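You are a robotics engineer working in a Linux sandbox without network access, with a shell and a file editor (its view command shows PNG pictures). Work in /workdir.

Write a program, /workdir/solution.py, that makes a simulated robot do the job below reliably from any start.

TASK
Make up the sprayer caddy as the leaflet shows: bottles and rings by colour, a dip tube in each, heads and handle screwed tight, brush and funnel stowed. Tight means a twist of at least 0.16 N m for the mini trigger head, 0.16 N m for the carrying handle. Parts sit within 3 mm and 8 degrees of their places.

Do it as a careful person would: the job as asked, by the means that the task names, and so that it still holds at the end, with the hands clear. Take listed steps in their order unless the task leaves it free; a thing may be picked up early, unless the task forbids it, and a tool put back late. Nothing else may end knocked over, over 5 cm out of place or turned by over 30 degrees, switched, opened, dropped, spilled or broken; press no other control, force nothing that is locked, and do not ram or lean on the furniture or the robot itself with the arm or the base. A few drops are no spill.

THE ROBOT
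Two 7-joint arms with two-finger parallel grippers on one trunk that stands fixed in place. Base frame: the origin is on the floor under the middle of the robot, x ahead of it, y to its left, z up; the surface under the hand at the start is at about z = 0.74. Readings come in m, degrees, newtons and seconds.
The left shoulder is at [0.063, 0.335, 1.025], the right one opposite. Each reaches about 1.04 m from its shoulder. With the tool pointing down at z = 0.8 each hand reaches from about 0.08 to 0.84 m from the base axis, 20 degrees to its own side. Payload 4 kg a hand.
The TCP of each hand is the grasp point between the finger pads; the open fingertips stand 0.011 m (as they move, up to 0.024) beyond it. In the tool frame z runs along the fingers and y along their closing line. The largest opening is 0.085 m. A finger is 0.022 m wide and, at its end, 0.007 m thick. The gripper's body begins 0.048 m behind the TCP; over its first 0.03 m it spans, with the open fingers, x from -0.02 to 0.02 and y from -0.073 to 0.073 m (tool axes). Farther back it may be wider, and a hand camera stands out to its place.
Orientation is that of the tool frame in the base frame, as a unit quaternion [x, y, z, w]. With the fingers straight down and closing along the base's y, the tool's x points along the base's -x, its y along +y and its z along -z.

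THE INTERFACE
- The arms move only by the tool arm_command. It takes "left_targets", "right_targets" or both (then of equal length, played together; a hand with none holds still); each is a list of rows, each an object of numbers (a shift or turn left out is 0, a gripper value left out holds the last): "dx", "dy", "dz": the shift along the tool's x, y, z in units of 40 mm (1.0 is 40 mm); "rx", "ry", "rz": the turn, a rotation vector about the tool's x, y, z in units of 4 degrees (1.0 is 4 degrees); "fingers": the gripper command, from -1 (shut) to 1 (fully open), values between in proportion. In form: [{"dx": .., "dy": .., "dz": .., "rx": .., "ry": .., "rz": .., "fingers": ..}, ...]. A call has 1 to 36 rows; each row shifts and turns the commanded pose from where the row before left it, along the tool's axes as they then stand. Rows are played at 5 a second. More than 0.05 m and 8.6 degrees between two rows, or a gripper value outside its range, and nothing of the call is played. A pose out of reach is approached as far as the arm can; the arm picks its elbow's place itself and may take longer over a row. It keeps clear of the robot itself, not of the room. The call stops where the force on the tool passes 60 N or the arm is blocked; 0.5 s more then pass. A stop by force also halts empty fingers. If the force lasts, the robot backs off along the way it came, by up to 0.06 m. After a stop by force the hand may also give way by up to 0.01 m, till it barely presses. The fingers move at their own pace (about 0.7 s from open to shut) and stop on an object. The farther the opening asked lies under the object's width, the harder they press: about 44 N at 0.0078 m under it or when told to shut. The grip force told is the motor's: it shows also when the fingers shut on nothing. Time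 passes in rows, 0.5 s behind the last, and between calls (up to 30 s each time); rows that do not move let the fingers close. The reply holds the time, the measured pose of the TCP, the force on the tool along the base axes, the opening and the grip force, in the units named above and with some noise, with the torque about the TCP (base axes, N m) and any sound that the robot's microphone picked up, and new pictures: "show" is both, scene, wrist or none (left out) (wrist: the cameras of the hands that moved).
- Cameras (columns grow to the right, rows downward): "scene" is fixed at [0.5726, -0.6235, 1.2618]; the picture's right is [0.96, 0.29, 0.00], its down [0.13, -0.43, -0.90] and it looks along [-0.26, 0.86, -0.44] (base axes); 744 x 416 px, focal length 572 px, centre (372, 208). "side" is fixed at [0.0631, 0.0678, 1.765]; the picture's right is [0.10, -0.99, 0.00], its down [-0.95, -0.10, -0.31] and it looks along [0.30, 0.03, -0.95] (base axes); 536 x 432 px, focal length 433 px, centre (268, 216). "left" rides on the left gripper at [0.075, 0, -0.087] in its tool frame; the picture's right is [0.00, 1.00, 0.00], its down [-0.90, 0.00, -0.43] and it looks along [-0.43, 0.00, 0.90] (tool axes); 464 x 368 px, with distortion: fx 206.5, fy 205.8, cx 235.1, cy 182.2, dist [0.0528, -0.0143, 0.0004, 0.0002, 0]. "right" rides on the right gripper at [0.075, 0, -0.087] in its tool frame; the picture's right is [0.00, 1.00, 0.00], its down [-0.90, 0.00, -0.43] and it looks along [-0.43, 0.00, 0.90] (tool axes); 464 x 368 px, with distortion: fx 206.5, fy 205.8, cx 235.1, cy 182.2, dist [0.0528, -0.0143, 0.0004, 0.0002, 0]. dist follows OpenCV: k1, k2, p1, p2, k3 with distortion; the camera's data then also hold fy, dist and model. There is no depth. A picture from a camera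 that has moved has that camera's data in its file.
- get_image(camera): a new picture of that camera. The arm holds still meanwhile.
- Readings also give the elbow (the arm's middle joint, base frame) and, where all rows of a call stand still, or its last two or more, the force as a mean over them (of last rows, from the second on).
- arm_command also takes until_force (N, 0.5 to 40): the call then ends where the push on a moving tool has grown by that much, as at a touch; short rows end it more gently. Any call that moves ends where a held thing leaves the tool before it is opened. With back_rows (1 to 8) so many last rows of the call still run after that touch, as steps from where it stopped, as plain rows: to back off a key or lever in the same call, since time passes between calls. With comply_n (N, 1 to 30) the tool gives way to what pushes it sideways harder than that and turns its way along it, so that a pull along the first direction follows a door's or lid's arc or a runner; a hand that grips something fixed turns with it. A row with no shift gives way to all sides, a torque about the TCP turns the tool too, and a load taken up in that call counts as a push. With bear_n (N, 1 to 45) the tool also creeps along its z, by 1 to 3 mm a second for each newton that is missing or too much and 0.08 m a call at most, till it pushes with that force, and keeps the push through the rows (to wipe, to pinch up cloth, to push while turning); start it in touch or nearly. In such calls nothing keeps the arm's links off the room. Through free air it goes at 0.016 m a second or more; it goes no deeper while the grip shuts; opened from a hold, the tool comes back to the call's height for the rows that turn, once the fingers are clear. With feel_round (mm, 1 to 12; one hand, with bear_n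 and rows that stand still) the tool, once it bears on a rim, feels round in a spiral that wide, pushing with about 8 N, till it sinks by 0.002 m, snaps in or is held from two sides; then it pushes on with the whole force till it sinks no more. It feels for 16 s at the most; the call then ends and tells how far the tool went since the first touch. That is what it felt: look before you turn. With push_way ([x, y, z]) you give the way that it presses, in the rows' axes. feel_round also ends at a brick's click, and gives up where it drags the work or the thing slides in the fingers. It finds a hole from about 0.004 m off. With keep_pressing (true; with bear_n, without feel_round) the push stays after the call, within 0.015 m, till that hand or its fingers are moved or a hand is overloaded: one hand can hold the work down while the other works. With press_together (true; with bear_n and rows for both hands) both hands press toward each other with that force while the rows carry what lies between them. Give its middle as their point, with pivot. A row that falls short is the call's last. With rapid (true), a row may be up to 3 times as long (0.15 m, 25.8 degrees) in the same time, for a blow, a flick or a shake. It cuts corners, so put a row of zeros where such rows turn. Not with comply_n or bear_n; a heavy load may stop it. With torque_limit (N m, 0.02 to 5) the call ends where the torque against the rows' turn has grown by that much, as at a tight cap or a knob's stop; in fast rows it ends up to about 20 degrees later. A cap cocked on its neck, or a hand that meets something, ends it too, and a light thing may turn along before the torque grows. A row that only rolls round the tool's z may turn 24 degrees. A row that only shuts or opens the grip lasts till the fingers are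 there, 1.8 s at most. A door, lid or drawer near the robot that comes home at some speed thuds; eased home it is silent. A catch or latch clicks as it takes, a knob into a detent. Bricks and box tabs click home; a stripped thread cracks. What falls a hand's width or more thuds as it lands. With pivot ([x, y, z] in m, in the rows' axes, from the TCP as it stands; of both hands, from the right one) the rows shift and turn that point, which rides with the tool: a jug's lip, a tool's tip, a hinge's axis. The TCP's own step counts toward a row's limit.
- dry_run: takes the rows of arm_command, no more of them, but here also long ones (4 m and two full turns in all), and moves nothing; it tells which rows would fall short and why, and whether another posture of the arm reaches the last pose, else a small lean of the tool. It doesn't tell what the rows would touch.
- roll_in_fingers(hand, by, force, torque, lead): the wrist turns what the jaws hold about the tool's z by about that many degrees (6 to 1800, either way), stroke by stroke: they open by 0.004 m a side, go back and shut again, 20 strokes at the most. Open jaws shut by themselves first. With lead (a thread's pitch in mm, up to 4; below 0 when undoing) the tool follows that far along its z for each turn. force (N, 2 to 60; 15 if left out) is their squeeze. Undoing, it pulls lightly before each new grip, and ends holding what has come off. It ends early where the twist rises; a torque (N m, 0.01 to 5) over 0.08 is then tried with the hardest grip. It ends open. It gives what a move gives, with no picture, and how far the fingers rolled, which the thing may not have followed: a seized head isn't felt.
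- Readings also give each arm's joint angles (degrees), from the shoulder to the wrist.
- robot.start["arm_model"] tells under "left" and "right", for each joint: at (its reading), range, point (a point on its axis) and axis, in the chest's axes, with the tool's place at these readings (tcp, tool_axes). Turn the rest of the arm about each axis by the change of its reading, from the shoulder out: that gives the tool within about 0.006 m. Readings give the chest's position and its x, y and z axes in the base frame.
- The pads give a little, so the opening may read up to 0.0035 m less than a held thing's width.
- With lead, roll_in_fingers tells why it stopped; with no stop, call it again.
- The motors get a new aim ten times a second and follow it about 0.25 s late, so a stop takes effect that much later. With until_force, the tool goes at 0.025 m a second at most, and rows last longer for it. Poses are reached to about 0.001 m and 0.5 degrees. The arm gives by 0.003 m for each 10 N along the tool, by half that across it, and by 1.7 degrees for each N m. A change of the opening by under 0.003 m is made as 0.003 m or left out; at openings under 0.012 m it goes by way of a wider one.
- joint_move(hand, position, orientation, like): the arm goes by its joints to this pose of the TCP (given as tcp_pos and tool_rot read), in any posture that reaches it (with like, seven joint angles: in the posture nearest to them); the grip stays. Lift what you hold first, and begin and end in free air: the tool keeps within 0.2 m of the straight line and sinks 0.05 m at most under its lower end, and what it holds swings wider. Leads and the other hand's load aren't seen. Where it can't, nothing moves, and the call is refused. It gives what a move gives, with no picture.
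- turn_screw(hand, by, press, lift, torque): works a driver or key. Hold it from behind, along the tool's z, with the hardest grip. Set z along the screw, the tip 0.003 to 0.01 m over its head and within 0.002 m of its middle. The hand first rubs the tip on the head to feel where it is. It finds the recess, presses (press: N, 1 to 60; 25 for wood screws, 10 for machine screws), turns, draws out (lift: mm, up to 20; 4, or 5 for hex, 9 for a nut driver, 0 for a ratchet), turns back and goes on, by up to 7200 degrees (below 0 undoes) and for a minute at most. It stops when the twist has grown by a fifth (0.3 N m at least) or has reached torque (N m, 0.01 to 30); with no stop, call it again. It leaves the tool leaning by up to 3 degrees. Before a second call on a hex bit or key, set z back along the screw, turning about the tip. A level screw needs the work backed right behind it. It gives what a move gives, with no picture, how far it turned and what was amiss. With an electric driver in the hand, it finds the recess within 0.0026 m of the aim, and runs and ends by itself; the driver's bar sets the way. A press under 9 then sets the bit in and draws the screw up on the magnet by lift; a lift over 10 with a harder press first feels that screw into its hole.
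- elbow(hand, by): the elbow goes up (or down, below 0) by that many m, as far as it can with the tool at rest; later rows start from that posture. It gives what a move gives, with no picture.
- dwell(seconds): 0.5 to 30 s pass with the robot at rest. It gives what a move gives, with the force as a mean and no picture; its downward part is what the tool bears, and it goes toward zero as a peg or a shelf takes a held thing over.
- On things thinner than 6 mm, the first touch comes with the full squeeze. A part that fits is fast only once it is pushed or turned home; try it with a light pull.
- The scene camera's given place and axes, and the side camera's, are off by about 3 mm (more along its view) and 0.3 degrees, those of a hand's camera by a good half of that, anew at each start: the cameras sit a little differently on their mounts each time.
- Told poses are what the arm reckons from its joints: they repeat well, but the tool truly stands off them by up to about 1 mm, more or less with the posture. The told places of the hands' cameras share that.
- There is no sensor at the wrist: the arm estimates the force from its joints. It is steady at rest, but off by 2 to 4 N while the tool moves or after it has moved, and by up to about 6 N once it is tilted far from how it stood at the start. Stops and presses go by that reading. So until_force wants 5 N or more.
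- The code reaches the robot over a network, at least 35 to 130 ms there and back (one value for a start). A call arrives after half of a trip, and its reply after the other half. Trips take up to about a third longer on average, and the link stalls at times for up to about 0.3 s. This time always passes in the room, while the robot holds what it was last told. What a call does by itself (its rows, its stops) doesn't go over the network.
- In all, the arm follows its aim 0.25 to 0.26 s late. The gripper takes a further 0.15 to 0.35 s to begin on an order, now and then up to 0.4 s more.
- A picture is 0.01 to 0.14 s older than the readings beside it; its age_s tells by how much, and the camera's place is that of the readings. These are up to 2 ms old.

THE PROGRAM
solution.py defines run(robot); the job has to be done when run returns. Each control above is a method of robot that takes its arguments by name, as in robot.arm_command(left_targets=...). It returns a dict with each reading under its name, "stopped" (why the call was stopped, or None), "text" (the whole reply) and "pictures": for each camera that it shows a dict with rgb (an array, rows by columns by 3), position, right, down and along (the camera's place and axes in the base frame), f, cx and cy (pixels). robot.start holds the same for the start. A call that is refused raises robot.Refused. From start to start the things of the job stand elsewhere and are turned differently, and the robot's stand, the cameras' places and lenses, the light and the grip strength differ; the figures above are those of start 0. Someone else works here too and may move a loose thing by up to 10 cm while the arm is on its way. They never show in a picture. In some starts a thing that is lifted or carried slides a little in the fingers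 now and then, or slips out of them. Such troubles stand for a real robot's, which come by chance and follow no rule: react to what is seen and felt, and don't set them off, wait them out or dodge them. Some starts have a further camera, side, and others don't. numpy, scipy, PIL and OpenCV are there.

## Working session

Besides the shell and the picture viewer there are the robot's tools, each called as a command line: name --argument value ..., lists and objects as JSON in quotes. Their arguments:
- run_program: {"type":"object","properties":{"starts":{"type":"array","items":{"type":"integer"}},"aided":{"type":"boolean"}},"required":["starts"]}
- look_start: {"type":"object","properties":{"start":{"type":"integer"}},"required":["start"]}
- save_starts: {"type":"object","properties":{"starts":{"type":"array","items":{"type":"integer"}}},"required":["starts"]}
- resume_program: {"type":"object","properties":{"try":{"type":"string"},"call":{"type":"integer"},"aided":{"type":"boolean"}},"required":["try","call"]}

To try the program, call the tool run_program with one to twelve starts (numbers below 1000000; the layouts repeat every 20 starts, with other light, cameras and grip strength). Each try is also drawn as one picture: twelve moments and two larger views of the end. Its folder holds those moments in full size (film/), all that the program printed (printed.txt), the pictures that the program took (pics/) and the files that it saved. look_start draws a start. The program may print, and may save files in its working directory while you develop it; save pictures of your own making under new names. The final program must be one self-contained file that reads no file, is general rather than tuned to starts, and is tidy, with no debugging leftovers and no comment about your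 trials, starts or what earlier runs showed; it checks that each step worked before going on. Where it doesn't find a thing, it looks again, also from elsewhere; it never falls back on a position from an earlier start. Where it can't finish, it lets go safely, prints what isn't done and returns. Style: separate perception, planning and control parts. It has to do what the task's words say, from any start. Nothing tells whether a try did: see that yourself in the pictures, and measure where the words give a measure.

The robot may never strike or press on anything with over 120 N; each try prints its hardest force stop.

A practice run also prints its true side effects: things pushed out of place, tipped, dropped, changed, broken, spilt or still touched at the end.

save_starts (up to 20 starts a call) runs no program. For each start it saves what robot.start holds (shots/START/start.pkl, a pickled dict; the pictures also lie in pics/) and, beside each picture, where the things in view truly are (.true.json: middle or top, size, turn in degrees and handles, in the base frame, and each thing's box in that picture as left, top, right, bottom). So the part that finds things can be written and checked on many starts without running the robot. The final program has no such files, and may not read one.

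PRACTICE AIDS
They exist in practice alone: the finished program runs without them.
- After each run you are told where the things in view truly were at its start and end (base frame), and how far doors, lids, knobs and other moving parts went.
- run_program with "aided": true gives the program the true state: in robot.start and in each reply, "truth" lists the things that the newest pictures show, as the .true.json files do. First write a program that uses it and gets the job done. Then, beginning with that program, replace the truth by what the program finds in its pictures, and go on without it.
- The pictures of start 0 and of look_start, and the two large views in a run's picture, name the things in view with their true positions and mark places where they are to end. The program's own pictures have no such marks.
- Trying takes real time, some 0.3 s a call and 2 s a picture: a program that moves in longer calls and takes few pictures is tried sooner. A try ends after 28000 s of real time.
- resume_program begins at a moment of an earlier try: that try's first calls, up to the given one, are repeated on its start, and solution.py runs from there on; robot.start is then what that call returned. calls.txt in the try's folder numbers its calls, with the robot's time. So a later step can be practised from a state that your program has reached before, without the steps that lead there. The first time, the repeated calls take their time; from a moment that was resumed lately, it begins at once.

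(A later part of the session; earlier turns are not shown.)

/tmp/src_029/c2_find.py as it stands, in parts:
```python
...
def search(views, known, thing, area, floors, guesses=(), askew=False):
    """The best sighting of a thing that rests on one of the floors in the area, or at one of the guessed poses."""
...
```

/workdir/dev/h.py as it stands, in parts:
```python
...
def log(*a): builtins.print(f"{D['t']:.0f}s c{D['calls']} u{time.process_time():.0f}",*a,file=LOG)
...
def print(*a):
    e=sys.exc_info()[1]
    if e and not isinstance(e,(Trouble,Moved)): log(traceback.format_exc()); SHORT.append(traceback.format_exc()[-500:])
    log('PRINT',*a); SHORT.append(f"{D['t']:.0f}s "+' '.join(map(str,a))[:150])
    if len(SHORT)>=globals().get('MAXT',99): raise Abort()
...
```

```bash
cd /workdir; n=$(grep -n "SLID" runs/029_start26/log.txt | grep head | tail -1 | cut -d: -f1); grep -n "SLID\|PRINT" runs/029_start26/log.txt | cut -c1-200; cat dev/taps.py; python3 dev/taps.py 029 head
```

```text
81:116s c63 u34  load green bottle m0.25 s0.65 d[ 0.8 -0.8  0.6] r[-0.3  0.4 -0.2] [ 0.9 -0.8 71.4]  v17 SLID px1.8 ov23
203:240s c147 u41  load blue bottle m0.10 s0.71 d[ 0.8 -1.3 -0.6] r[-0.2 -0.1 -0.4] [19.5 -1.3 69.5]  v35 SLID px2.0 ov44
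608:637s c410 u64  load head m-0.36 s0.75 d[-2.6 -0.7 -0.3] r[-0.1 -1.5  0.1] [-2.6 -0.7 53.1]  v92 SLID px2.7 ov109
748:788s c491 u68  load head m-0.22 s0.70 d[-1.2 -0.5  1.7] r[ 1.5  1.5 -2.5] [-1.2 -0.5 55. ]  v101 SLID px1.8 ov118
1013:1024s c624 u75  load head m-0.47 s0.81 d[ 3.4 -0.9 -1.7] r[0.3 1.  0. ] [ 3.4 -0.9 51.7]  v111 SLID px2.1 ov129
1150:1162s c695 u79  load head m-0.29 s0.67 d[-3.3 -1.6  5.1] r[-0.8 -0.2  1.6] [-3.3 -1.6 58.5]  v117 SLID px1.8 ov136
1180:1201s c712 u79 PRINT Trouble: the left hand lost its grip.
1200:1219s c734 u81 PRINT Trouble: the head at the blue pocket does not sit as it should.
1212:1230s c746 u84 PRINT Trouble: no way to take and fit the head at the blue pocket.
1215:1235s c748 u86 PRINT Trouble: no way to take and fit the head at the blue pocket.
1218:1238s c750 u87 PRINT Trouble: no way to take and fit the head at the blue pocket.
1221:1242s c752 u89 PRINT Trouble: no way to take and fit the head at the blue pocket.
1224:1245s c754 u91 PRINT Trouble: no way to take and fit the head at the blue pocket.
1227:1249s c756 u92 PRINT Trouble: no way to take and fit the head at the blue pocket.
1490:1555s c930 u103 PRINT Not done: head at the blue pocket.
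import re,sys,glob
kind=sys.argv[2]
for f in sorted(glob.glob(f'/workdir/runs/{sys.argv[1]}*/log.txt')):
    zs=[];on=False;loads=[]
    for l in open(f):
        if ' FIT '+kind in l: on=True; zs=[]; loads=[]
        if on and ' load ' in l: m=re.search(r's(0\.\d+) d\[.*?\] r\[(.*?)\] \[(.*?)\]',l); loads.append((m.group(1),m.group(3).split(),'S'*('SLID' in l)))
        if on and "until_force': 7.0" in l: zs.append([float(x) for x in re.search(r"\} \[(.*?)\]",l).group(1).split()])
        if on and ' in: '+kind in l:
            d=[float(x) for x in re.search(r'd\[(.*?)\]',l).group(1).split()]; ok='True' in l
            z0=zs[-1][2]*1000-(d[2] if ok else d[2]-2)
            print(f.split('/')[3],l.split()[0],ok,' '.join(f'{z[2]*1000-z0:.1f}' for z in zs),'| xy',d[:2],loads[-1] if loads else '',end=''); on=False
            if not ok or kind not in('head','handle'): print()
        if ' tight '+kind in l: print('  ',l.split('turned')[1].split()[0])
        elif 'PRINT' in l and ('does not get' in l or 'lost its' in l or 'turn' in l): print('  ',l.strip()[:90])
029_start20 693s True 0.8 | xy [0.4, -0.4] ('0.81', ['-2.8', '-0.8', '53.'], '')   721
029_start20 812s True -0.2 | xy [0.0, -0.6] ('0.78', ['0.', '-0.8', '53.9'], 'S')   741
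029_start20 1011s True 0.8 | xy [-0.7, 0.1] ('0.72', ['-0.7', '-0.6', '49.7'], '')   749
029_start20 1133s True 0.6 | xy [0.1, 0.5] ('0.87', ['-0.6', '0.9', '53.5'], '')   741
029_start21 648s True 1.1 | xy [0.1, -0.5] ('0.85', ['0.1', '0.6', '52.8'], '')   753
029_start21 801s True 1.1 | xy [-0.1, -0.3] ('0.86', ['-0.4', '0.8', '52.5'], '')   721
029_start21 976s True 8.9 6.8 8.6 8.6 8.9 8.8 2.1 | xy [-0.3, 0.5] ('0.67', ['0.5', '0.9', '52.3'], 'S')   749
029_start21 1110s True 0.3 | xy [0.0, -0.6] ('0.75', ['-0.', '0.5', '53.6'], 'S')   756
029_start22 675s True 5.1 0.6 | xy [0.8, 0.5] ('0.87', ['0.8', '-0.5', '52.'], '')   721
029_start22 794s True 0.9 | xy [-0.2, 0.5] ('0.70', ['-0.7', '-0.5', '53.9'], '')   745
029_start22 918s True 7.5 0.8 | xy [0.7, 0.3] ('0.69', ['-0.6', '0.', '53.6'], '')   749
029_start22 1118s True 1.6 | xy [0.3, -0.5] ('0.73', ['-0.7', '-0.8', '53.9'], '')   761
029_start24 640s True 0.6 | xy [0.1, 0.2] ('0.70', ['0.4', '-0.8', '52.3'], '')   749
029_start24 792s True 1.5 | xy [-0.3, 0.1] ('0.84', ['2.', '-1.5', '49.9'], 'S')   721
029_start24 936s True -0.4 | xy [-0.1, -0.1] ('0.74', ['0.2', '-1.3', '53.3'], 'S')   741
029_start24 1088s True 1.1 | xy [0.3, 0.2] ('0.83', ['3.4', '0.2', '51.6'], '')   721
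029_start25 691s True 6.3 6.3 6.5 1.5 | xy [-0.5, -0.1] ('0.74', ['-0.8', '1.6', '53.8'], 'S')   749
029_start25 866s True 5.4 5.5 7.3 0.5 | xy [-1.3, 0.2] ('0.67', ['-1.1', '1.3', '51.3'], '')   721
029_start25 1024s True 2.3 | xy [-0.3, -0.1] ('0.67', ['-0.1', '1.1', '53.5'], '')   753
029_start25 1254s True -2.5 | xy [-0.0, 1.1] ('0.68', ['-3.5', '1.6', '56.7'], '')   717
029_start26 644s True 1.6 | xy [0.5, 0.1] ('0.75', ['-2.6', '-0.7', '53.1'], 'S')   745
029_start26 796s True 2.7 | xy [0.7, -0.3] ('0.67', ['-0.9', '-0.3', '55.'], '')   1023
029_start26 1030s True 0.7 | xy [0.5, 0.1] ('0.81', ['3.4', '-0.9', '51.7'], 'S')   760
029_start26 1170s True 2.6 | xy [-0.3, 0.5] ('0.63', ['-3.9', '-1.9', '58.6'], '')   1201s c712 u79 PRINT Trouble: the left hand lost its grip.
029_start27 761s True 1.3 | xy [0.3, 0.5] ('0.87', ['1.5', '1.2', '52.4'], 'S')   721
029_start27 915s True 6.3 7.8 1.3 | xy [0.3, -0.7] ('0.74', ['-0.9', '-1.', '52.6'], '')   749
029_start27 1108s True 0.3 | xy [0.6, 0.4] ('0.79', ['-2.9', '-0.5', '53.4'], '')   721
029_start27 1280s False 40.5 40.4 41.0 40.6 40.5 40.8 40.4 28.7 28.8 28.4 28.9 28.3 29.0 | xy [1.1, -0.2] ('0.63', ['5.1', '-1.8', '52.4'], '')
029_start27 1343s False 28.9 29.0 29.0 29.0 29.0 29.0 28.9 28.7 29.4 28.9 29.2 29.0 28.7 | xy [2.4, -0.4] ('0.67', ['4.', '-1.7', '52.8'], '')
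029_start27 1395s True 0.0 | xy [0.7, 0.4] ('0.73', ['-1.3', '-0.6', '53.1'], '')   717
029_start28 676s True 1.1 | xy [-0.6, -0.1] ('0.85', ['0.7', '-0.2', '52.2'], '')   717
029_start28 869s False 30.7 30.5 30.7 30.6 30.6 30.5 30.4 30.4 30.5 30.6 30.7 30.8 30.5 | xy [1.3, -0.0] ('0.76', ['1.4', '0.5', '47.8'], '')
029_start28 931s False 30.5 30.5 30.4 30.2 30.4 30.3 30.2 30.5 30.4 30.4 30.6 30.3 30.4 | xy [1.7, -1.2] ('0.72', ['1.8', '0.3', '47.8'], '')
029_start28 1000s True 0.2 | xy [0.4, -0.7] ('0.83', ['-1.5', '-0.', '52.6'], '')   745
029_start28 1124s True 0.7 | xy [-0.1, -0.2] ('0.76', ['-1.1', '-0.1', '53.4'], '')   738
029_start28 1277s True 5.9 7.5 5.9 0.8 | xy [-0.4, 0.6] ('0.79', ['-0.3', '0.4', '53.4'], '')   741
029_start29 759s True 7.8 0.8 | xy [-0.4, 0.3] ('0.68', ['-3.6', '-0.5', '55.1'], '')   769
029_start29 966s False 31.0 30.8 31.0 31.0 31.1 31.0 31.1 30.8 31.2 30.8 30.9 31.0 30.9 | xy [0.9, -0.6] ('0.78', ['-1.2', '0.', '53.7'], '')
029_start29 1026s False 29.3 29.3 29.4 29.4 27.4 27.7 28.7 28.3 29.3 28.4 29.4 27.9 29.6 | xy [1.5, -2.1] ('0.74', ['-2.', '0.7', '54.1'], '')
029_start29 1086s True 6.8 6.6 -0.2 | xy [-0.7, 0.3] ('0.72', ['0.1', '-0.', '53.1'], '')   753
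029_start29 1266s True 6.2 6.4 1.2 | xy [-0.4, -0.8] ('0.83', ['-1.1', '0.9', '53.7'], '')   741
029_start29 1451s True 5.5 5.6 5.2 5.4 -1.5 | xy [0.6, 0.9] ('0.71', ['3.2', '-0.3', '52.2'], '')   749
```

```bash
cd /workdir; cat > dev/sink.py <<'E'
import re,sys,glob
kind=sys.argv[2]
for f in sorted(glob.glob(f'/workdir/runs/{sys.argv[1]}*/log.txt')):
    on=False
    for l in open(f):
        m=re.search(r"arm_c \w +(\d+) (\{.*?\})? ?\[(.*?)\] F \[(.*?)\].* w ([\d.]+) ([\d.]+)",l)
        if m: z=float(m.group(3).split()[2])*1000; F=float(m.group(4).split(',')[2]); g=float(m.group(6))
        if ' in: '+kind+' True' in l: on=True; z0=z+0*F; h=re.search(r'd\[(.*?)\]',l).group(1).split()[2]; out=[f'{f.split("/")[3][4:]} {l.split()[0]} h{h} z{z:.1f} F{F:.0f}:']; opened=False
        elif on and m and g<3 and not opened: opened=True; out.append('|')
        elif on and '  wind ' in l:
            w=float(l.split('wind')[1].split()[0])
            if w<620: out.append(f'{w:.0f}:{z-z0+0.3*(F-12):.1f}')
        elif on and (' tight ' in l or 'PRINT' in l): on=False; print(*out[:12],'=>',l.split('turned')[-1].split()[0])
E
python3 dev/sink.py 029 head; python3 dev/sink.py 026 head;  sed -n 1140,1182p runs/029_start26/log.txt | cut -c1-190
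```

```text
start20 693s h0.8 z895.9 F2: 40:-0.7 290:-3.4 330:-3.4 | 509:-5.2 => 721
start20 812s h-0.2 z895.7 F3: 40:-0.8 290:-3.8 | 479:-5.5 => 741
start20 1011s h0.8 z892.5 F2: 40:-1.6 230:-2.1 | 439:-4.2 => 749
start20 1133s h0.6 z896.1 F1: 40:-0.4 290:-3.4 | 470:-4.9 => 741
start21 648s h1.1 z895.9 F2: 40:-0.4 290:-2.8 340:-3.0 | 519:-4.5 => 753
start21 801s h1.1 z895.6 F0: 40:-0.8 290:-3.4 320:-3.5 | 500:-5.8 => 721
start21 976s h2.1 z896.4 F1: 40:-0.7 290:-2.9 340:-3.3 | 520:-4.9 => 749
start21 1110s h0.3 z895.9 F2: 40:-0.9 290:-2.8 340:-3.5 | 520:-5.2 => 756
start22 675s h0.6 z894.7 F0: 40:-0.7 290:-3.2 330:-3.3 | 510:-6.1 => 721
start22 794s h0.9 z896.8 F-0: 40:-0.3 290:-3.3 340:-4.3 | 520:-5.3 => 745
start22 918s h0.8 z896.4 F0: 40:-0.9 190:-2.5 | 370:-3.9 550:-5.6 => 749
start22 1118s h1.6 z897.5 F1: 40:-6.2 290:-8.3 330:-8.5 | 500:-10.5 => 761
start24 640s h0.6 z894.9 F1: 40:-0.3 290:-2.9 330:-3.0 | 510:-5.1 => 749
start24 792s h1.5 z893.4 F2: 40:-0.7 290:-2.6 330:-3.9 | 510:-5.2 => 721
start24 936s h-0.4 z894.9 F4: 40:-0.6 290:-1.7 330:-3.0 | 510:-4.9 => 741
start24 1088s h1.1 z894.7 F0: 40:0.0 290:-2.5 320:-2.7 | 490:-5.1 => 721
start25 691s h1.5 z897.3 F1: 40:-0.9 290:-3.3 320:-3.3 | 500:-5.7 => 749
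start25 866s h0.5 z893.8 F1: 40:-0.5 270:-3.3 290:-3.7 | 470:-4.1 489:-4.3 => 721
start25 1024s h2.3 z897.8 F0: 40:-0.8 290:-3.3 320:-3.6 | 500:-6.4 => 753
start25 1254s h-2.5 z896.3 F0: 40:-0.6 290:-3.9 330:-4.3 | 510:-6.5 => 717
start26 644s h1.6 z896.7 F-0: 40:-1.0 289:-3.4 340:-3.6 | 520:-5.3 => 745
start26 796s h2.7 z899.6 F2: 40:-1.5 280:-2.2 | 450:-3.5 => 1023
start26 1030s h0.7 z894.4 F-0: 40:-0.6 290:-3.6 320:-2.8 | 490:-5.0 => 760
start26 1170s h2.6 z903.2 F-0: 40:-0.1 260:-0.0 280:-0.1 | => 1201s
start27 761s h1.3 z895.7 F1: 40:-1.1 290:-3.2 320:-3.3 | 500:-5.6 => 721
start27 915s h1.3 z895.9 F1: 40:-0.6 190:-2.5 210:-2.5 | 342:-7.2 352:-2.5 356:-2.8 360:-2.7 364:-3.0 368:-3.3 372:-3.1 => 749
start27 1108s h0.3 z895.8 F0: 40:-0.5 290:-3.7 320:-3.1 | 500:-5.2 => 721
start27 1395s h-0. z895.1 F1: 40:-0.7 260:-4.0 | 440:-4.8 620:-7.7 => 717
start28 676s h1.1 z895.3 F1: 40:-0.2 290:-3.8 320:-4.4 | 520:-6.1 => 717
start28 1000s h0.2 z894.8 F2: 40:-0.5 290:-3.0 320:-3.7 | 500:-5.6 => 745
start28 1124s h0.7 z896.1 F2: 40:-0.5 290:-3.6 320:-3.8 | 500:-5.9 => 738
start28 1277s h0.8 z896.2 F1: 40:-1.2 250:-2.8 | 430:-5.2 610:-7.1 => 741
start29 759s h0.8 z898.0 F2: 40:-1.1 290:-3.9 330:-3.8 | 510:-5.3 => 769
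start29 1086s h-0.2 z894.9 F2: 40:-0.7 210:-2.1 | 390:-3.9 570:-6.1 => 753
start29 1266s h1.2 z896.9 F2: 40:-0.6 270:-3.3 | 460:-5.6 => 741
start29 1451s h-1.5 z892.8 F2: 40:-0.4 290:-2.1 320:-2.3 | 490:-3.7 => 749
start10 657s h1. z897.3 F1: 40:-0.7 290:-3.2 310:-3.0 | 490:-5.5 => 721
start10 949s h2.9 z895.8 F1: 40:-0.9 230:-2.1 | 410:-4.6 590:-6.6 => 721
start10 1169s h2.2 z896.0 F1: 40:-0.9 120:-1.8 320:-3.9 | => 1187s
start11 684s h0.2 z895.2 F1: 40:-0.5 290:-2.9 340:-3.0 | 520:-4.8 => 741
start11 1055s h4.3 z899.7 F0: 40:-5.2 290:-8.1 320:-8.0 | 500:-10.0 => 733
start11 1218s h0.4 z896.2 F3: 40:-0.9 230:-2.6 | 410:-4.6 590:-4.8 => 749
start11 1347s h1. z896.6 F1: 40:-0.2 160:-1.7 | 350:-4.2 541:-5.0 => 749
start12 651s h1.5 z897.1 F2: 40:-0.8 290:-3.4 340:-3.7 | 520:-5.7 => 717
start12 829s h1.6 z893.5 F2: 40:-0.8 290:-0.7 340:-0.7 | 520:-2.1 => 1067
start12 1030s h0.9 z896.5 F1: 40:-0.7 289:-2.6 310:-1.8 | 489:-5.1 => 745
start12 1228s h1.3 z896.1 F2: 40:-0.5 150:-1.9 | 330:-5.1 510:-7.4 => 753
start13 692s h1.3 z896.4 F2: 40:-1.2 250:-3.1 | 430:-5.1 600:-6.2 => 741
start13 852s h1.7 z895.7 F1: 40:-0.1 290:-3.6 310:-3.4 | 490:-5.2 => 760
start13 1013s h1.5 z895.2 F2: 40:-0.1 290:-2.7 330:-2.9 | 509:-4.9 => 745
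start13 1238s h1.9 z895.1 F2: 40:-0.6 289:-3.4 319:-3.6 | 500:-4.9 => 753
start14 1026s h0.4 z896.0 F2: 40:-1.0 290:-3.7 320:-3.1 | 500:-5.1 => 725
start14 1180s h1.2 z895.7 F2: 40:-0.3 230:-2.3 | 410:-4.3 590:-6.5 => 745
start14 1347s h2. z893.7 F1: 40:-0.4 290:-3.5 340:-3.5 | 510:-5.7 => 721
start14 1639s h2.9 z891.3 F2: 40:-0.7 120:-1.4 | 330:-2.4 510:-4.0 => 749
start15 667s h1.2 z897.1 F1: 40:-0.8 290:-3.0 340:-3.6 | 510:-5.6 => 721
start15 826s h1.2 z896.8 F0: 40:-1.0 220:-1.7 | 400:-3.5 590:-4.5 => 721
start15 994s h1.1 z897.0 F-0: 40:-0.7 290:-3.1 310:-2.9 | 490:-5.9 => 749
start15 1174s h1.5 z897.2 F1: 40:-1.1 220:-2.7 | 420:-3.7 610:-6.2 => 745
start16 756s h2.3 z898.8 F4: 40:-0.4 290:-3.2 340:-4.8 | 520:-7.2 => 753
start16 936s h5.1 z900.6 F2: 40:-1.7 230:-4.0 | 410:-5.7 590:-8.3 => 745
start16 1112s h0.3 z900.8 F1: 40:-1.1 290:-4.0 330:-4.4 | 510:-6.1 => 753
start16 1278s h0.7 z896.2 F2: 40:-0.8 240:-3.2 | 420:-4.9 600:-7.5 => 737
start17 665s h1.5 z896.6 F2: 40:0.0 290:0.2 320:-0.7 | 500:-2.5 => 1041
start17 894s h1.7 z895.1 F1: 40:-0.8 210:-1.6 | 389:-3.7 570:-5.1 => 749
start17 1025s h1. z896.3 F1: 40:-0.7 290:-3.0 | 480:-5.0 => 749
start18 693s h1.5 z896.6 F1: 40:-0.8 290:-3.7 310:-3.3 | 490:-5.6 => 717
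start18 851s h0.6 z896.0 F-0: 40:-0.6 210:-3.0 | 390:-4.9 570:-6.5 => 721
start18 1097s h1.6 z896.0 F1: 40:-0.6 290:-4.0 | 470:-6.1 => 721
start18 1302s h1.4 z899.7 F-0: 40:-0.5 230:-3.6 | 326:-8.5 336:-3.4 346:-3.7 350:-3.7 354:-3.8 358:-4.2 362:-4.5 366:-4.4 => 745
start19 632s h0.7 z896.3 F1: 40:-0.7 44:-4.0 48:0.5 52:0.9 56:1.0 60:0.7 64:0.5 68:0.7 72:0.7 76:0.7 => 76
start19 694s h0.7 z896.3 F-1: 40:-1.2 210:-1.9 | 390:-3.9 570:-4.8 => 721
start19 814s h1. z896.3 F-2: 40:-0.2 290:-3.2 320:-3.0 | 500:-4.2 => 756
start19 973s h0.8 z896.8 F-2: 40:-0.2 229:-2.0 | 409:-3.1 589:-5.5 => 717
1148s c687 u78     . off [0.2 0.  1.4]
1157s c688 u78    . joint l 0  [0.5669 0.0814 0.9635] F [0.9, 2.2, -0.6] Mz 0.24 w 0.0178 42.1 q [  28   39    3   66   -2   76 -138]
1158s c689 u78    . arm_c l 1  [0.5667 0.081  0.9602] F [0.9, 1.6, -0.1] Mz 0.3 w 0.0178 42.6 q [  28   39    3   66   -2   76 -138]
1158s c690 u78    . arm_c l 2  [0.5667 0.081  0.9607] F [0.9, 1.6, -0.2] Mz 0.33 w 0.0178 42.7 q [  28   39    3   66   -2   76 -138]
1158s c691 u78  recheck caddy True m-0.22 s0.67 d[ 0.2 -0.1  0. ] r[-0. -0. -0.]  v116 
1158s c691 u78  aim [0.5379 0.1478 0.842 ] d[-0.3 -1.7  0. ] r[0. 0. 0.] ov135
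1160s c692 u78    . arm_c l 2  [0.5392 0.1472 0.9403] F [0.1, 0.7, -0.6] Mz 0.21 w 0.0178 42.9 q [  22   33    2   82   -1   66 -133]
1161s c693 u78    . arm_c l 2 {'until_force': 12.0} [0.5388 0.1476 0.9218] F [1.0, 0.8, 0.4] Mz 0.21 w 0.0178 43.1 q [  22   34    2   83   -1   63 -133]
1162s c694 u78    . arm_c l 2  [0.5388 0.1477 0.9223] F [0.9, 0.9, 0.4] Mz 0.22 w 0.0178 43.0 q [  22   34    2   83   -1   63 -133]
1162s c695 u78  recheck caddy True m-0.20 s0.70 d[-0.1  0.2  0. ] r[0. 0. 0.]  v117 
1162s c695 u79  load head m-0.29 s0.67 d[-3.3 -1.6  5.1] r[-0.8 -0.2  1.6] [-3.3 -1.6 58.5]  v117 SLID px1.8 ov136
1162s c695 u79  aim [0.538  0.1478 0.842 ] d[-0.1 -1.9  0. ] r[0. 0. 0.] ov137
1164s c696 u79    . arm_c l 1 {'until_force': 12.0} [0.5396 0.1516 0.9254] F [-0.2, 1.3, 0.0] Mz 0.01 w 0.0178 43.3 q [  22   34    2   82   -2   65 -134]
1165s c697 u79    . arm_c l 2  [0.5396 0.1516 0.9254] F [-0.2, 1.4, 0.1] Mz 0.01 w 0.0178 42.3 q [  22   34    2   82   -2   65 -134]
1165s c698 u79  recheck caddy True m-0.23 s0.71 d[ 0.1 -0.1  0. ] r[-0.  0. -0.]  v118 
1165s c698 u79  load head m-0.31 s0.63 d[-0.6 -0.3  0.1] r[-0.3 -0.2  0.1] [-3.9 -1.9 58.6]  v118  px0.9 ov138
1165s c698 u79  aim [0.5383 0.1495 0.842 ] d[ 0.2 -0.2  0. ] r[0. 0. 0.] ov139
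1166s c699 u79    . arm_c l 1 {'until_force': 12.0} [0.5393 0.154  0.9226] F [0.9, 1.3, 0.0] Mz 0.05 w 0.0178 43.2 q [  21   34    2   83   -2   64 -133]
1170s c700 u79    . arm_c l 22 {'until_force': 7.0} [0.5394 0.1547 0.9032] F [0.2, 1.1, -0.1] Mz 0.21 w 0.0178 42.8 q [  21   35    2   85   -2   61 -133] stopped in row 19 (left hand): the 
1170s c700 u79     . off [-0.3  0.5 10.6]
1170s c700 u79  in: head True calls 2 d[-0.3  0.5  2.6] r[-0.1 -0.2  0.2] seat [0.5383 0.1495 0.842 ]
1171s c701 u79    . arm_c l 2  [0.5392 0.1546 0.9032] F [0.1, 1.1, -0.7] Mz 0.2 w 0.0178 42.8 q [  21   35    2   85   -2   61 -133]
1173s c702 u79    . arm_c l 8 {'bear_n': 12, 'torque_limit': 0.35} [0.5443 0.1524 0.9033] F [2.5, 1.7, 11.5] Mz 0.05 w 0.0178 42.7 q [ 16  36  -7  83   5  62 -99]
1173s c702 u79     . off [ 2.2 -0.4  0.4]
1173s c702 u79   wind 40.1 twist 0.05 w0.0178
1184s c703 u79    . arm_c l 32 {'bear_n': 12, 'torque_limit': 0.35} [0.5329 0.1483 0.9032] F [-0.7, 1.5, 11.9] Mz 0.18 w 0.0178 42.1 q [-11  47 -58  86  42  69  91]
1184s c703 u79     . off [-0.5 -1.9  5.5]
1184s c703 u79   wind 259.9 twist 0.18 w0.0178
1186s c704 u79    . arm_c l 5 {'bear_n': 12, 'torque_limit': 0.35} [0.5334 0.1503 0.9032] F [-1.1, 1.0, 11.7] Mz 0.04 w 0.0178 42.9 q [-13  49 -63  86  45  71 109]
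1186s c704 u79     . off [-0.4 -1.5  4.1]
1186s c704 u79   wind 280.1 twist 0.04 w0.0178
1187s c705 u79    . arm_c l 1  [0.5329 0.1497 0.9031] F [-0.2, 1.7, 2.9] Mz 0.17 w 0.0178 42.3 q [-12  49 -62  86  45  71 109]
1188s c706 u79    . arm_c l 1  [0.5327 0.1493 0.9008] F [0.7, 1.5, -0.5] Mz 0.13 w 0.0851 0.1 q [-12  50 -62  86  45  71 109]
1189s c707 u79    . arm_c l 1  [0.5377 0.1488 0.8998] F [-0.3, 0.9, 0.7] Mz -0.06 w 0.0851 0.1 q [-11  50 -62  84  45  73 109]
1189s c707 u79     . off [-0.5 -1.1 -3.4]
1195s c708 u79    . arm_c l 24  [0.5386 0.1502 0.9037] F [1.4, 1.3, 0.1] Mz 0.21 w 0.0851 0.0 q [ 10  36 -17  85  12  61 -45]
1196s c709 u79    . arm_c l 1  [0.5386 0.1502 0.9037] F [1.2, 1.4, 0.0] Mz 0.18 w 0.0109 0.0 q [ 10  36 -17  85  12  61 -45]
1197s c710 u79    . arm_c l 1  [0.5386 0.1502 0.9037] F [1.3, 1.3, -0.1] Mz 0.17 w 0.0109 0.0 q [ 10  36 -17  85  12  61 -45]
1198s c711 u79    . arm_c l 1  [0.5386 0.1502 0.9037] F [1.3, 1.4, 0.0] Mz 0.19 w 0.0329 0.0 q [ 10  36 -17  85  12  61 -45]
1201s c712 u79    . arm_c l 5 {'until_force': 12.0} [0.5389 0.1504 0.949 ] F [1.1, 1.4, -0.9] Mz 0.06 w 0.0329 0.0 q [ 10  33 -18  80  10  68 -44]
1201s c712 u79 PRINT Trouble: the left hand lost its grip.
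1202s c713 u79    . arm_c l 2  [0.5389 0.1504 0.9489] F [1.2, 1.4, -1.0] Mz 0.04 w 0.0329 0.1 q [ 10  34 -18  80  10  68 -44]
1203s c714 u79    . arm_c r 2  [ 0.5598 -0.345   1.4198] F [-1.4, -0.8, 0.3] Mz -0.04 w 0.0329 0.1 q [ 5  0  8 57 -3 73  3]
```

```bash
cd /workdir; sed -n 1095,1140p runs/029_start26/log.txt | grep -v "  \. " | cut -c1-200; cat dev/ov.py; python3 dev/ov.py 029_start26 133 134 135 136 137 138 139 140
```

```text
1110s c663 u76   wind 748.7 twist -0.02 w0.0178
1111s c664 u76   wind 752.6 twist 0.15 w0.0178
1112s c665 u76   wind 756.5 twist 0.22 w0.0178
1114s c666 u76   wind 760.2 twist 0.28 w0.0185
1114s c666 u76  tight head from 75 turned 760 spin 35
1119s c671 u76  recheck caddy True m-0.27 s0.69 d[9.7 6.3 0. ] r[ 0.  -0.  -6.2]  v112 
1119s c671 u76  inspect head at the red pocket True m-0.27 s0.72 d[ 0.5  0.2 -0.3] r[ 0.1 -0.2 -0. ]  v112 ov131
1119s c671 u76 DONE head at the red pocket
1119s c671 u76 CHECKPOINT 671
1119s c671 u76 TAKE head left tilt 0 w18 at [ 0.3485 -0.0764  0.8044] cost 0.03 open 0.032 rise 0.020 0.0015
1132s c677 u77  recheck board True m0.44 s0.73 d[ 0.1 -0.1  0. ] r[-0.  -0.   0.1]  v113 
1132s c677 u77  recheck funnel True m-0.50 s0.00 d[0. 0. 0.] r[0. 0. 0.]  v113 
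1132s c677 u77  recheck head True m0.14 s0.74 d[0.1 0.  0. ] r[-0.   0.  -0.1]  v113 ov132
1137s c680 u77  recheck board True m0.63 s0.76 d[-0.2  0.1  0. ] r[-0.   0.  -0.1]  v114 
1137s c680 u77  recheck funnel True m0.31 s0.99 d[ 1.9 -0.9  0.7] r[-0.  -0.  -1.8]  v114 
1137s c680 u77  recheck head True m0.33 s0.68 d[-0.1  0.   0. ] r[-0. -0. -0.]  v114 ov133
1146s c686 u77  load head m0.02 s0.66 d[-0.1 -1.  -0.1] r[-0.2 -0.6 -0.4] [-0.1 -1.  53.3]  v115  px2.0 ov134
1146s c686 u77 FIT head at the blue pocket left tilt 1 w18 at [0.5393 0.1499 0.8953] cost 0.00 open 0.032 rise 0.025
import sys,glob,cv2,numpy as np
# ov.py RUN numbers... [RUN numbers...] -> v/m.png
ims=[]
for a in sys.argv[1:]:
    if '_' in a: d=sorted(glob.glob(f'/workdir/runs/{a}'))[0]; continue
    lo,hi=(a.split('-')*2)[:2] if '-' not in a else a.split('-')
    ims+=[cv2.imread(f) for n in range(int(lo),int(hi)+1) for f in glob.glob(f'{d}/ov/{n:03d}.jpg')]
n=min(6,len(ims)); ims+=[ims[0]*0]*(-len(ims)%n)
im=np.vstack([np.hstack(ims[i:i+n]) for i in range(0,len(ims),n)])
if len(ims)>12: im=cv2.resize(im,None,fx=.8,fy=.8,interpolation=cv2.INTER_AREA)
cv2.imwrite('/workdir/v/m.png',im)
```

View /workdir/v/m.png

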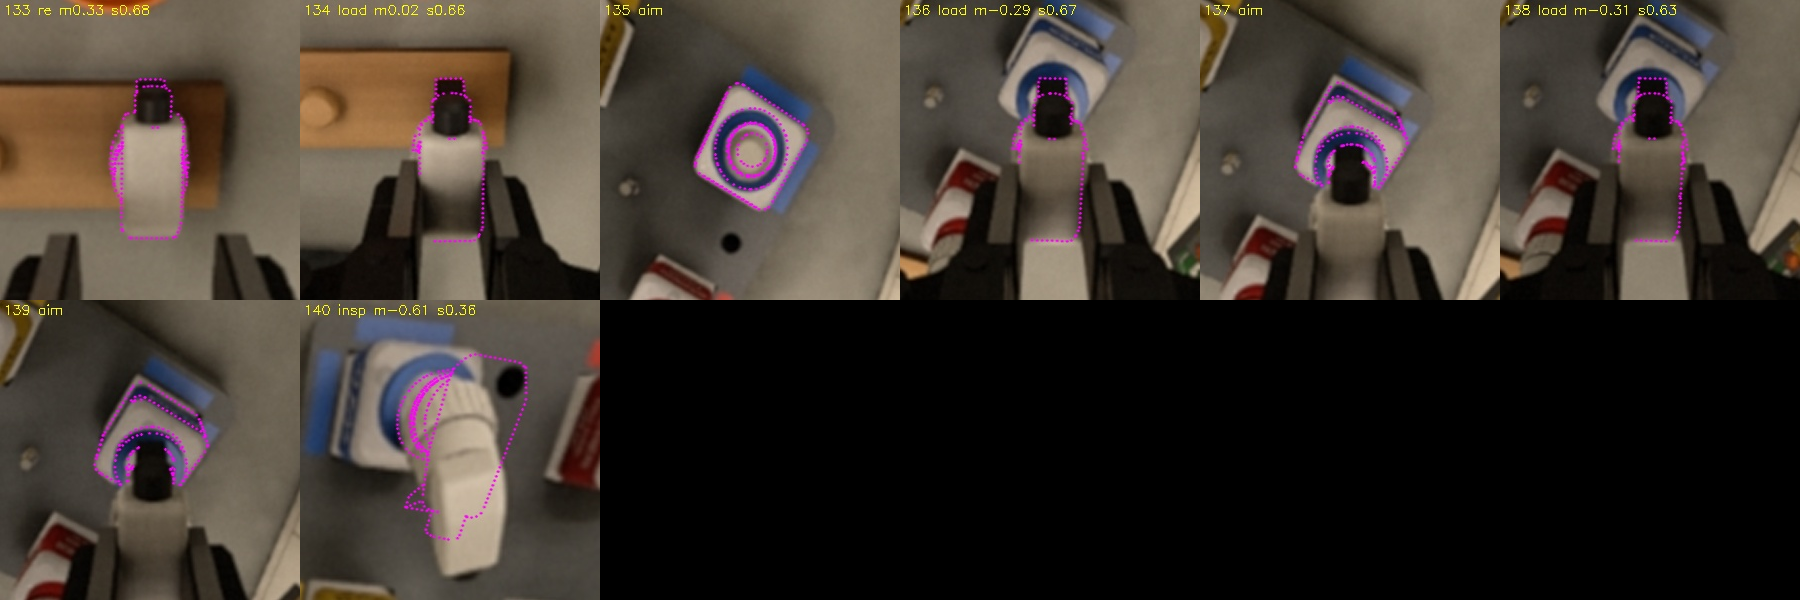

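```bash
cd /workdir/dev; cat t46.py; echo ------; cat t48.py; echo ------; cat t49.py; echo -----; cat t45.py; echo ----; cat x1.py; ls *.pkl
```

```text
from cp import *
import re
out=[]
for f in sorted(glob.glob('/workdir/runs/02[56]*/log.txt')):
    run=f.split('/')[3]; groups=[]; cur=None
    for l in open(f):
        if ' TAKE head' in l: cur=dict(run=run,how='stand' if ' tilt 0 w18' in l and 'rise 0.0' in l else 'other',views=[],taps=[]); groups.append(cur)
        elif ' HANDOVER head' in l: cur=dict(run=run,how='over',views=[],taps=[]); groups.append(cur)
        elif ' TAKE ' in l: cur=None
        elif cur and ' load head' in l: cur['views'].append(int(re.search(r' v(\d+)',l).group(1)))
        elif cur and ' in: head' in l: cur['taps'].append((int(re.search(r'calls (\d+)',l).group(1))+1)//3)
    want={i for g in groups for i in g['views']}; raw={}; fp=open(f.replace('log.txt','views.pkl'),'rb')
    while True:
        try: x=pickle.load(fp)
        except EOFError: break
        if x[0] in want: raw[x[0]]=x
    for g in groups:
        if g['views'] and g['views'][0] in raw:
            P=[p for k,p,c,h in raw[g['views'][0]][-1] if h][0]
            if P[2,2]<-.95: g['first']=P; g['raw']=[raw[i] for i in g['views'] if i in raw]; out.append(g)
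pickle.dump(out,open('/workdir/dev/heads26.pkl','wb'))
for flip in (1,-1):
    for how in ('stand','over'):
        G=[g for g in out if np.sign(g['first'][0,0])==flip and g['how']==how]; print('nozzle',['','to camera','away'][flip],how,len(G),[g['taps'] for g in G])
------
from cp import *
from t35 import mk
import dv
G=pickle.load(open('/workdir/dev/heads26.pkl','rb'))
S=[(g,[mk(x) for x in g['raw']]) for g in G if g['how']=='stand' and g['taps'] and g['taps'][0]<=2]
def shape(ro=12.7,ri=12.15,ch=.5,top=25.5,back=0,zc=13,zi=14.4,r0=13.5,r1=13.5,z0=0):
    body = mirrored((-10.4+back, 6.5, 28.6), (-12.3+back, 6.5, 36.8), (-5.3, 6.5, 43.1), (24.5, 6.1, 41.5), (24.5, 6.1, 36.4),(11.5, 6.5, 30))
    nozzle = lathe((5.2, 25), (5.2, 33.5), (4.2, 34.5), sides=16)[:, ::-1] + [0, 0, 38.6]
    trigger = mirrored((17.7, 4.6, 28.2), (24.1, 4.6, 31.5), (30, 4.6, 9.3), (26.4, 4.6, 9.3))
    collar=lathe((r0,z0),(r1,zc-ch),(r1-ch,zc)) if ch else lathe((13.5,0),(13.5,zc))
    marks=[disc(10.5,0)]+([disc(ro,zc)] if ro else [])+([disc(ri,zi or zc)] if ri else [])
    return Shape([Solid(collar,"white"),Solid(lathe((12.1,zc),(12.1,top)),"white"),Solid(rounded(body,2.7),"white"),Solid(nozzle,"black"),Solid(trigger,"black")],marks,4.5)
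def test(name,sh):
    E=[]
    for g,V in S:
        for v in V:
            part=[t for t in v.things if t.hand][0]; others=[t for t in v.things if t is not part]
            for t0 in (0,5,-5):
                pinch=(fingertip(v.openings[part.hand])-5*MM)*Z
                th=Thing('head',sh,turned(g['first'].copy(),Y,t0,pinch),None,part.hand); u=Unknown(th,(.5,.5,4),(.7,10,1),pinch)
                fit_edges([u],[v],others,blurs=(3,2,1.3,.9,.7))
                E.append([*(th.pose[:3,3]-g['first'][:3,3])*1000,np.degrees(rotation_vector(th.pose[:3,:3]@g['first'][:3,:3].T))[1],u.support])
    E=np.array(E); print(name,len(E),'med',np.median(E,0).round(2),'sd',E.std(0).round(2),'|tilt|>4:',(np.abs(E[:,3])>4).mean().round(2),flush=True)
if __name__=='__main__':
    for kw in eval(sys.argv[1]): test(kw,shape(**kw))
------
from cp import *
from t35 import mk
G=pickle.load(open('/workdir/dev/heads26.pkl','rb')); n=0
for g in G:
    hold=None; out=f"{g['run']} {g['how']} {g['taps']}"; show=bool(g['taps']) and g['taps'][0]>4
    for x in g['raw']:
        v=mk(x); old=[t for t in v.things if t.hand][0]
        if hold is None: part=old.at(g['first'].copy(),old.hand); hold=Hold(part.pose,SURE if g['how']=='stand' else UNSURE)
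        sc=Scene(Bench(.5)); sc.things=[t for t in v.things if t is not old]+[part]; p0=hold.pose; r=sc.measure_load(part,v,hold); slid=hold.pose is not p0; n+=slid
        t=np.degrees(rotation_vector(part.pose[:3,:3]@g['first'][:3,:3].T))[1]; show|=abs(t)>2.5
        out+=f" | s{r.support:.2f}{'*'*slid} {(part.pose[:3,3]*1000-[0,0,53.4]).round(1)} t{t:.1f}"
    if show: print(out[:330].replace('  ',' '))
print(n,len(G))
-----
from cp import *
from t38 import scene_at
run=sys.argv[1]; V=load_views(run,range(1,9)); ims=[]
for i,v in V.items():
    sc=scene_at(v); head=[t for t in sc.things if t.hand][0]; c=carry(v.placed(head),[0,0,0])
    stack=[t for t in sc.things if not t.hand and t.kind in('bottle','ring','tube') and np.linalg.norm(t.centre[:2]-c[:2])<.02]
    p0=head.pose.copy(); s0=[t.pose.copy() for t in stack]
    U=[Unknown(head,3,6)]+[Unknown(t,(2,2,1.5),(.01,.01,1.5)) for t in stack]
    fit_edges(U,[v],sc.things,blurs=(4,3,2,1.3,.9,.7))
    W=v.placed(head)
    print(i,v.hand,'head',(head.pose[:3,3]*1000).round(1),'was',(p0[:3,3]*1000).round(1),'dr',np.degrees(rotation_vector(head.pose[:3,:3]@p0[:3,:3].T)).round(1),'s',[round(u.support,2) for u in U],'world',(W[:3,3]*1000).round(1),'tilt',angle_between(W[:3,2],Z).round(1),*[(t.kind,(t.pose[:3,3]*1000).round(1)) for t in stack], 'look',v.pose[:3,2].round(2))
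    ims.append(np.vstack([overlay(v,[],[],8,c+[0,0,.01],.045,420),overlay(v,[head]+stack,sc.things,8,c+[0,0,.01],.045,420)]))
cv2.imwrite('/workdir/v/m.png',np.hstack(ims)[...,::-1])
----
def setup(j):
    f=open(f'/workdir/runs/{RESUME[0]}/views.pkl','rb')
    while True:
        i,cam,pic,png,mount,tools,openings,col,things=pickle.load(f)
        if i==VIEW: break
    sc=j.scene; sc.things=[make(k,P,c).at(P,h) for k,P,c,h in things]
    head=[t for t in sc.things if t.hand][0]; hand=head.hand; other=OTHER[hand]
    target=carry(j.body.tool(hand),head.pose[:3,3])
    j.body.look(hand)
    j.body.grip(other,WIDEST)
    base=heading(j.body.tool(hand)[:3,1]); n=0
    for az in (0,180,30,210,-30,150,60,240,-60,120,90,270):
        tools=[]
        for d in (.17,.2,.24):
            for el in (15,25,35):
                back=turn(Z,base+az)@turn(Y,-el)@X
                for roll in (0,180,45,-45,90,-90):
                    z=-back; x=unit(np.cross(z,Z)); R=np.array([x,np.cross(z,x),z]).T@turn(Z,roll)
                    tools.append(pose(target+.01*Z+d*back,R)@invert(CAMERA))
        v=j.pilot.look_from(other,tools); log('az',az,v is not None); n+=v is not None
        if n>=3: break
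    for still in (2,10):
        M=[]
        for k in range(14): j.body.play(other,[],still=still); M.append([j.body.twist(other),j.body.push(other)])
        SHORT.append(f'still {still} {np.std(M,axis=0)}')
    raise Abort()
heads26.pkl
loads25.pkl
world0.pkl
world1.pkl
world10.pkl
world11.pkl
world12.pkl
world13.pkl
world14.pkl
world15.pkl
world16.pkl
world17.pkl
world18.pkl
world19.pkl
world2.pkl
world3.pkl
world4.pkl
world5.pkl
world6.pkl
world7.pkl
world8.pkl
world9.pkl
```

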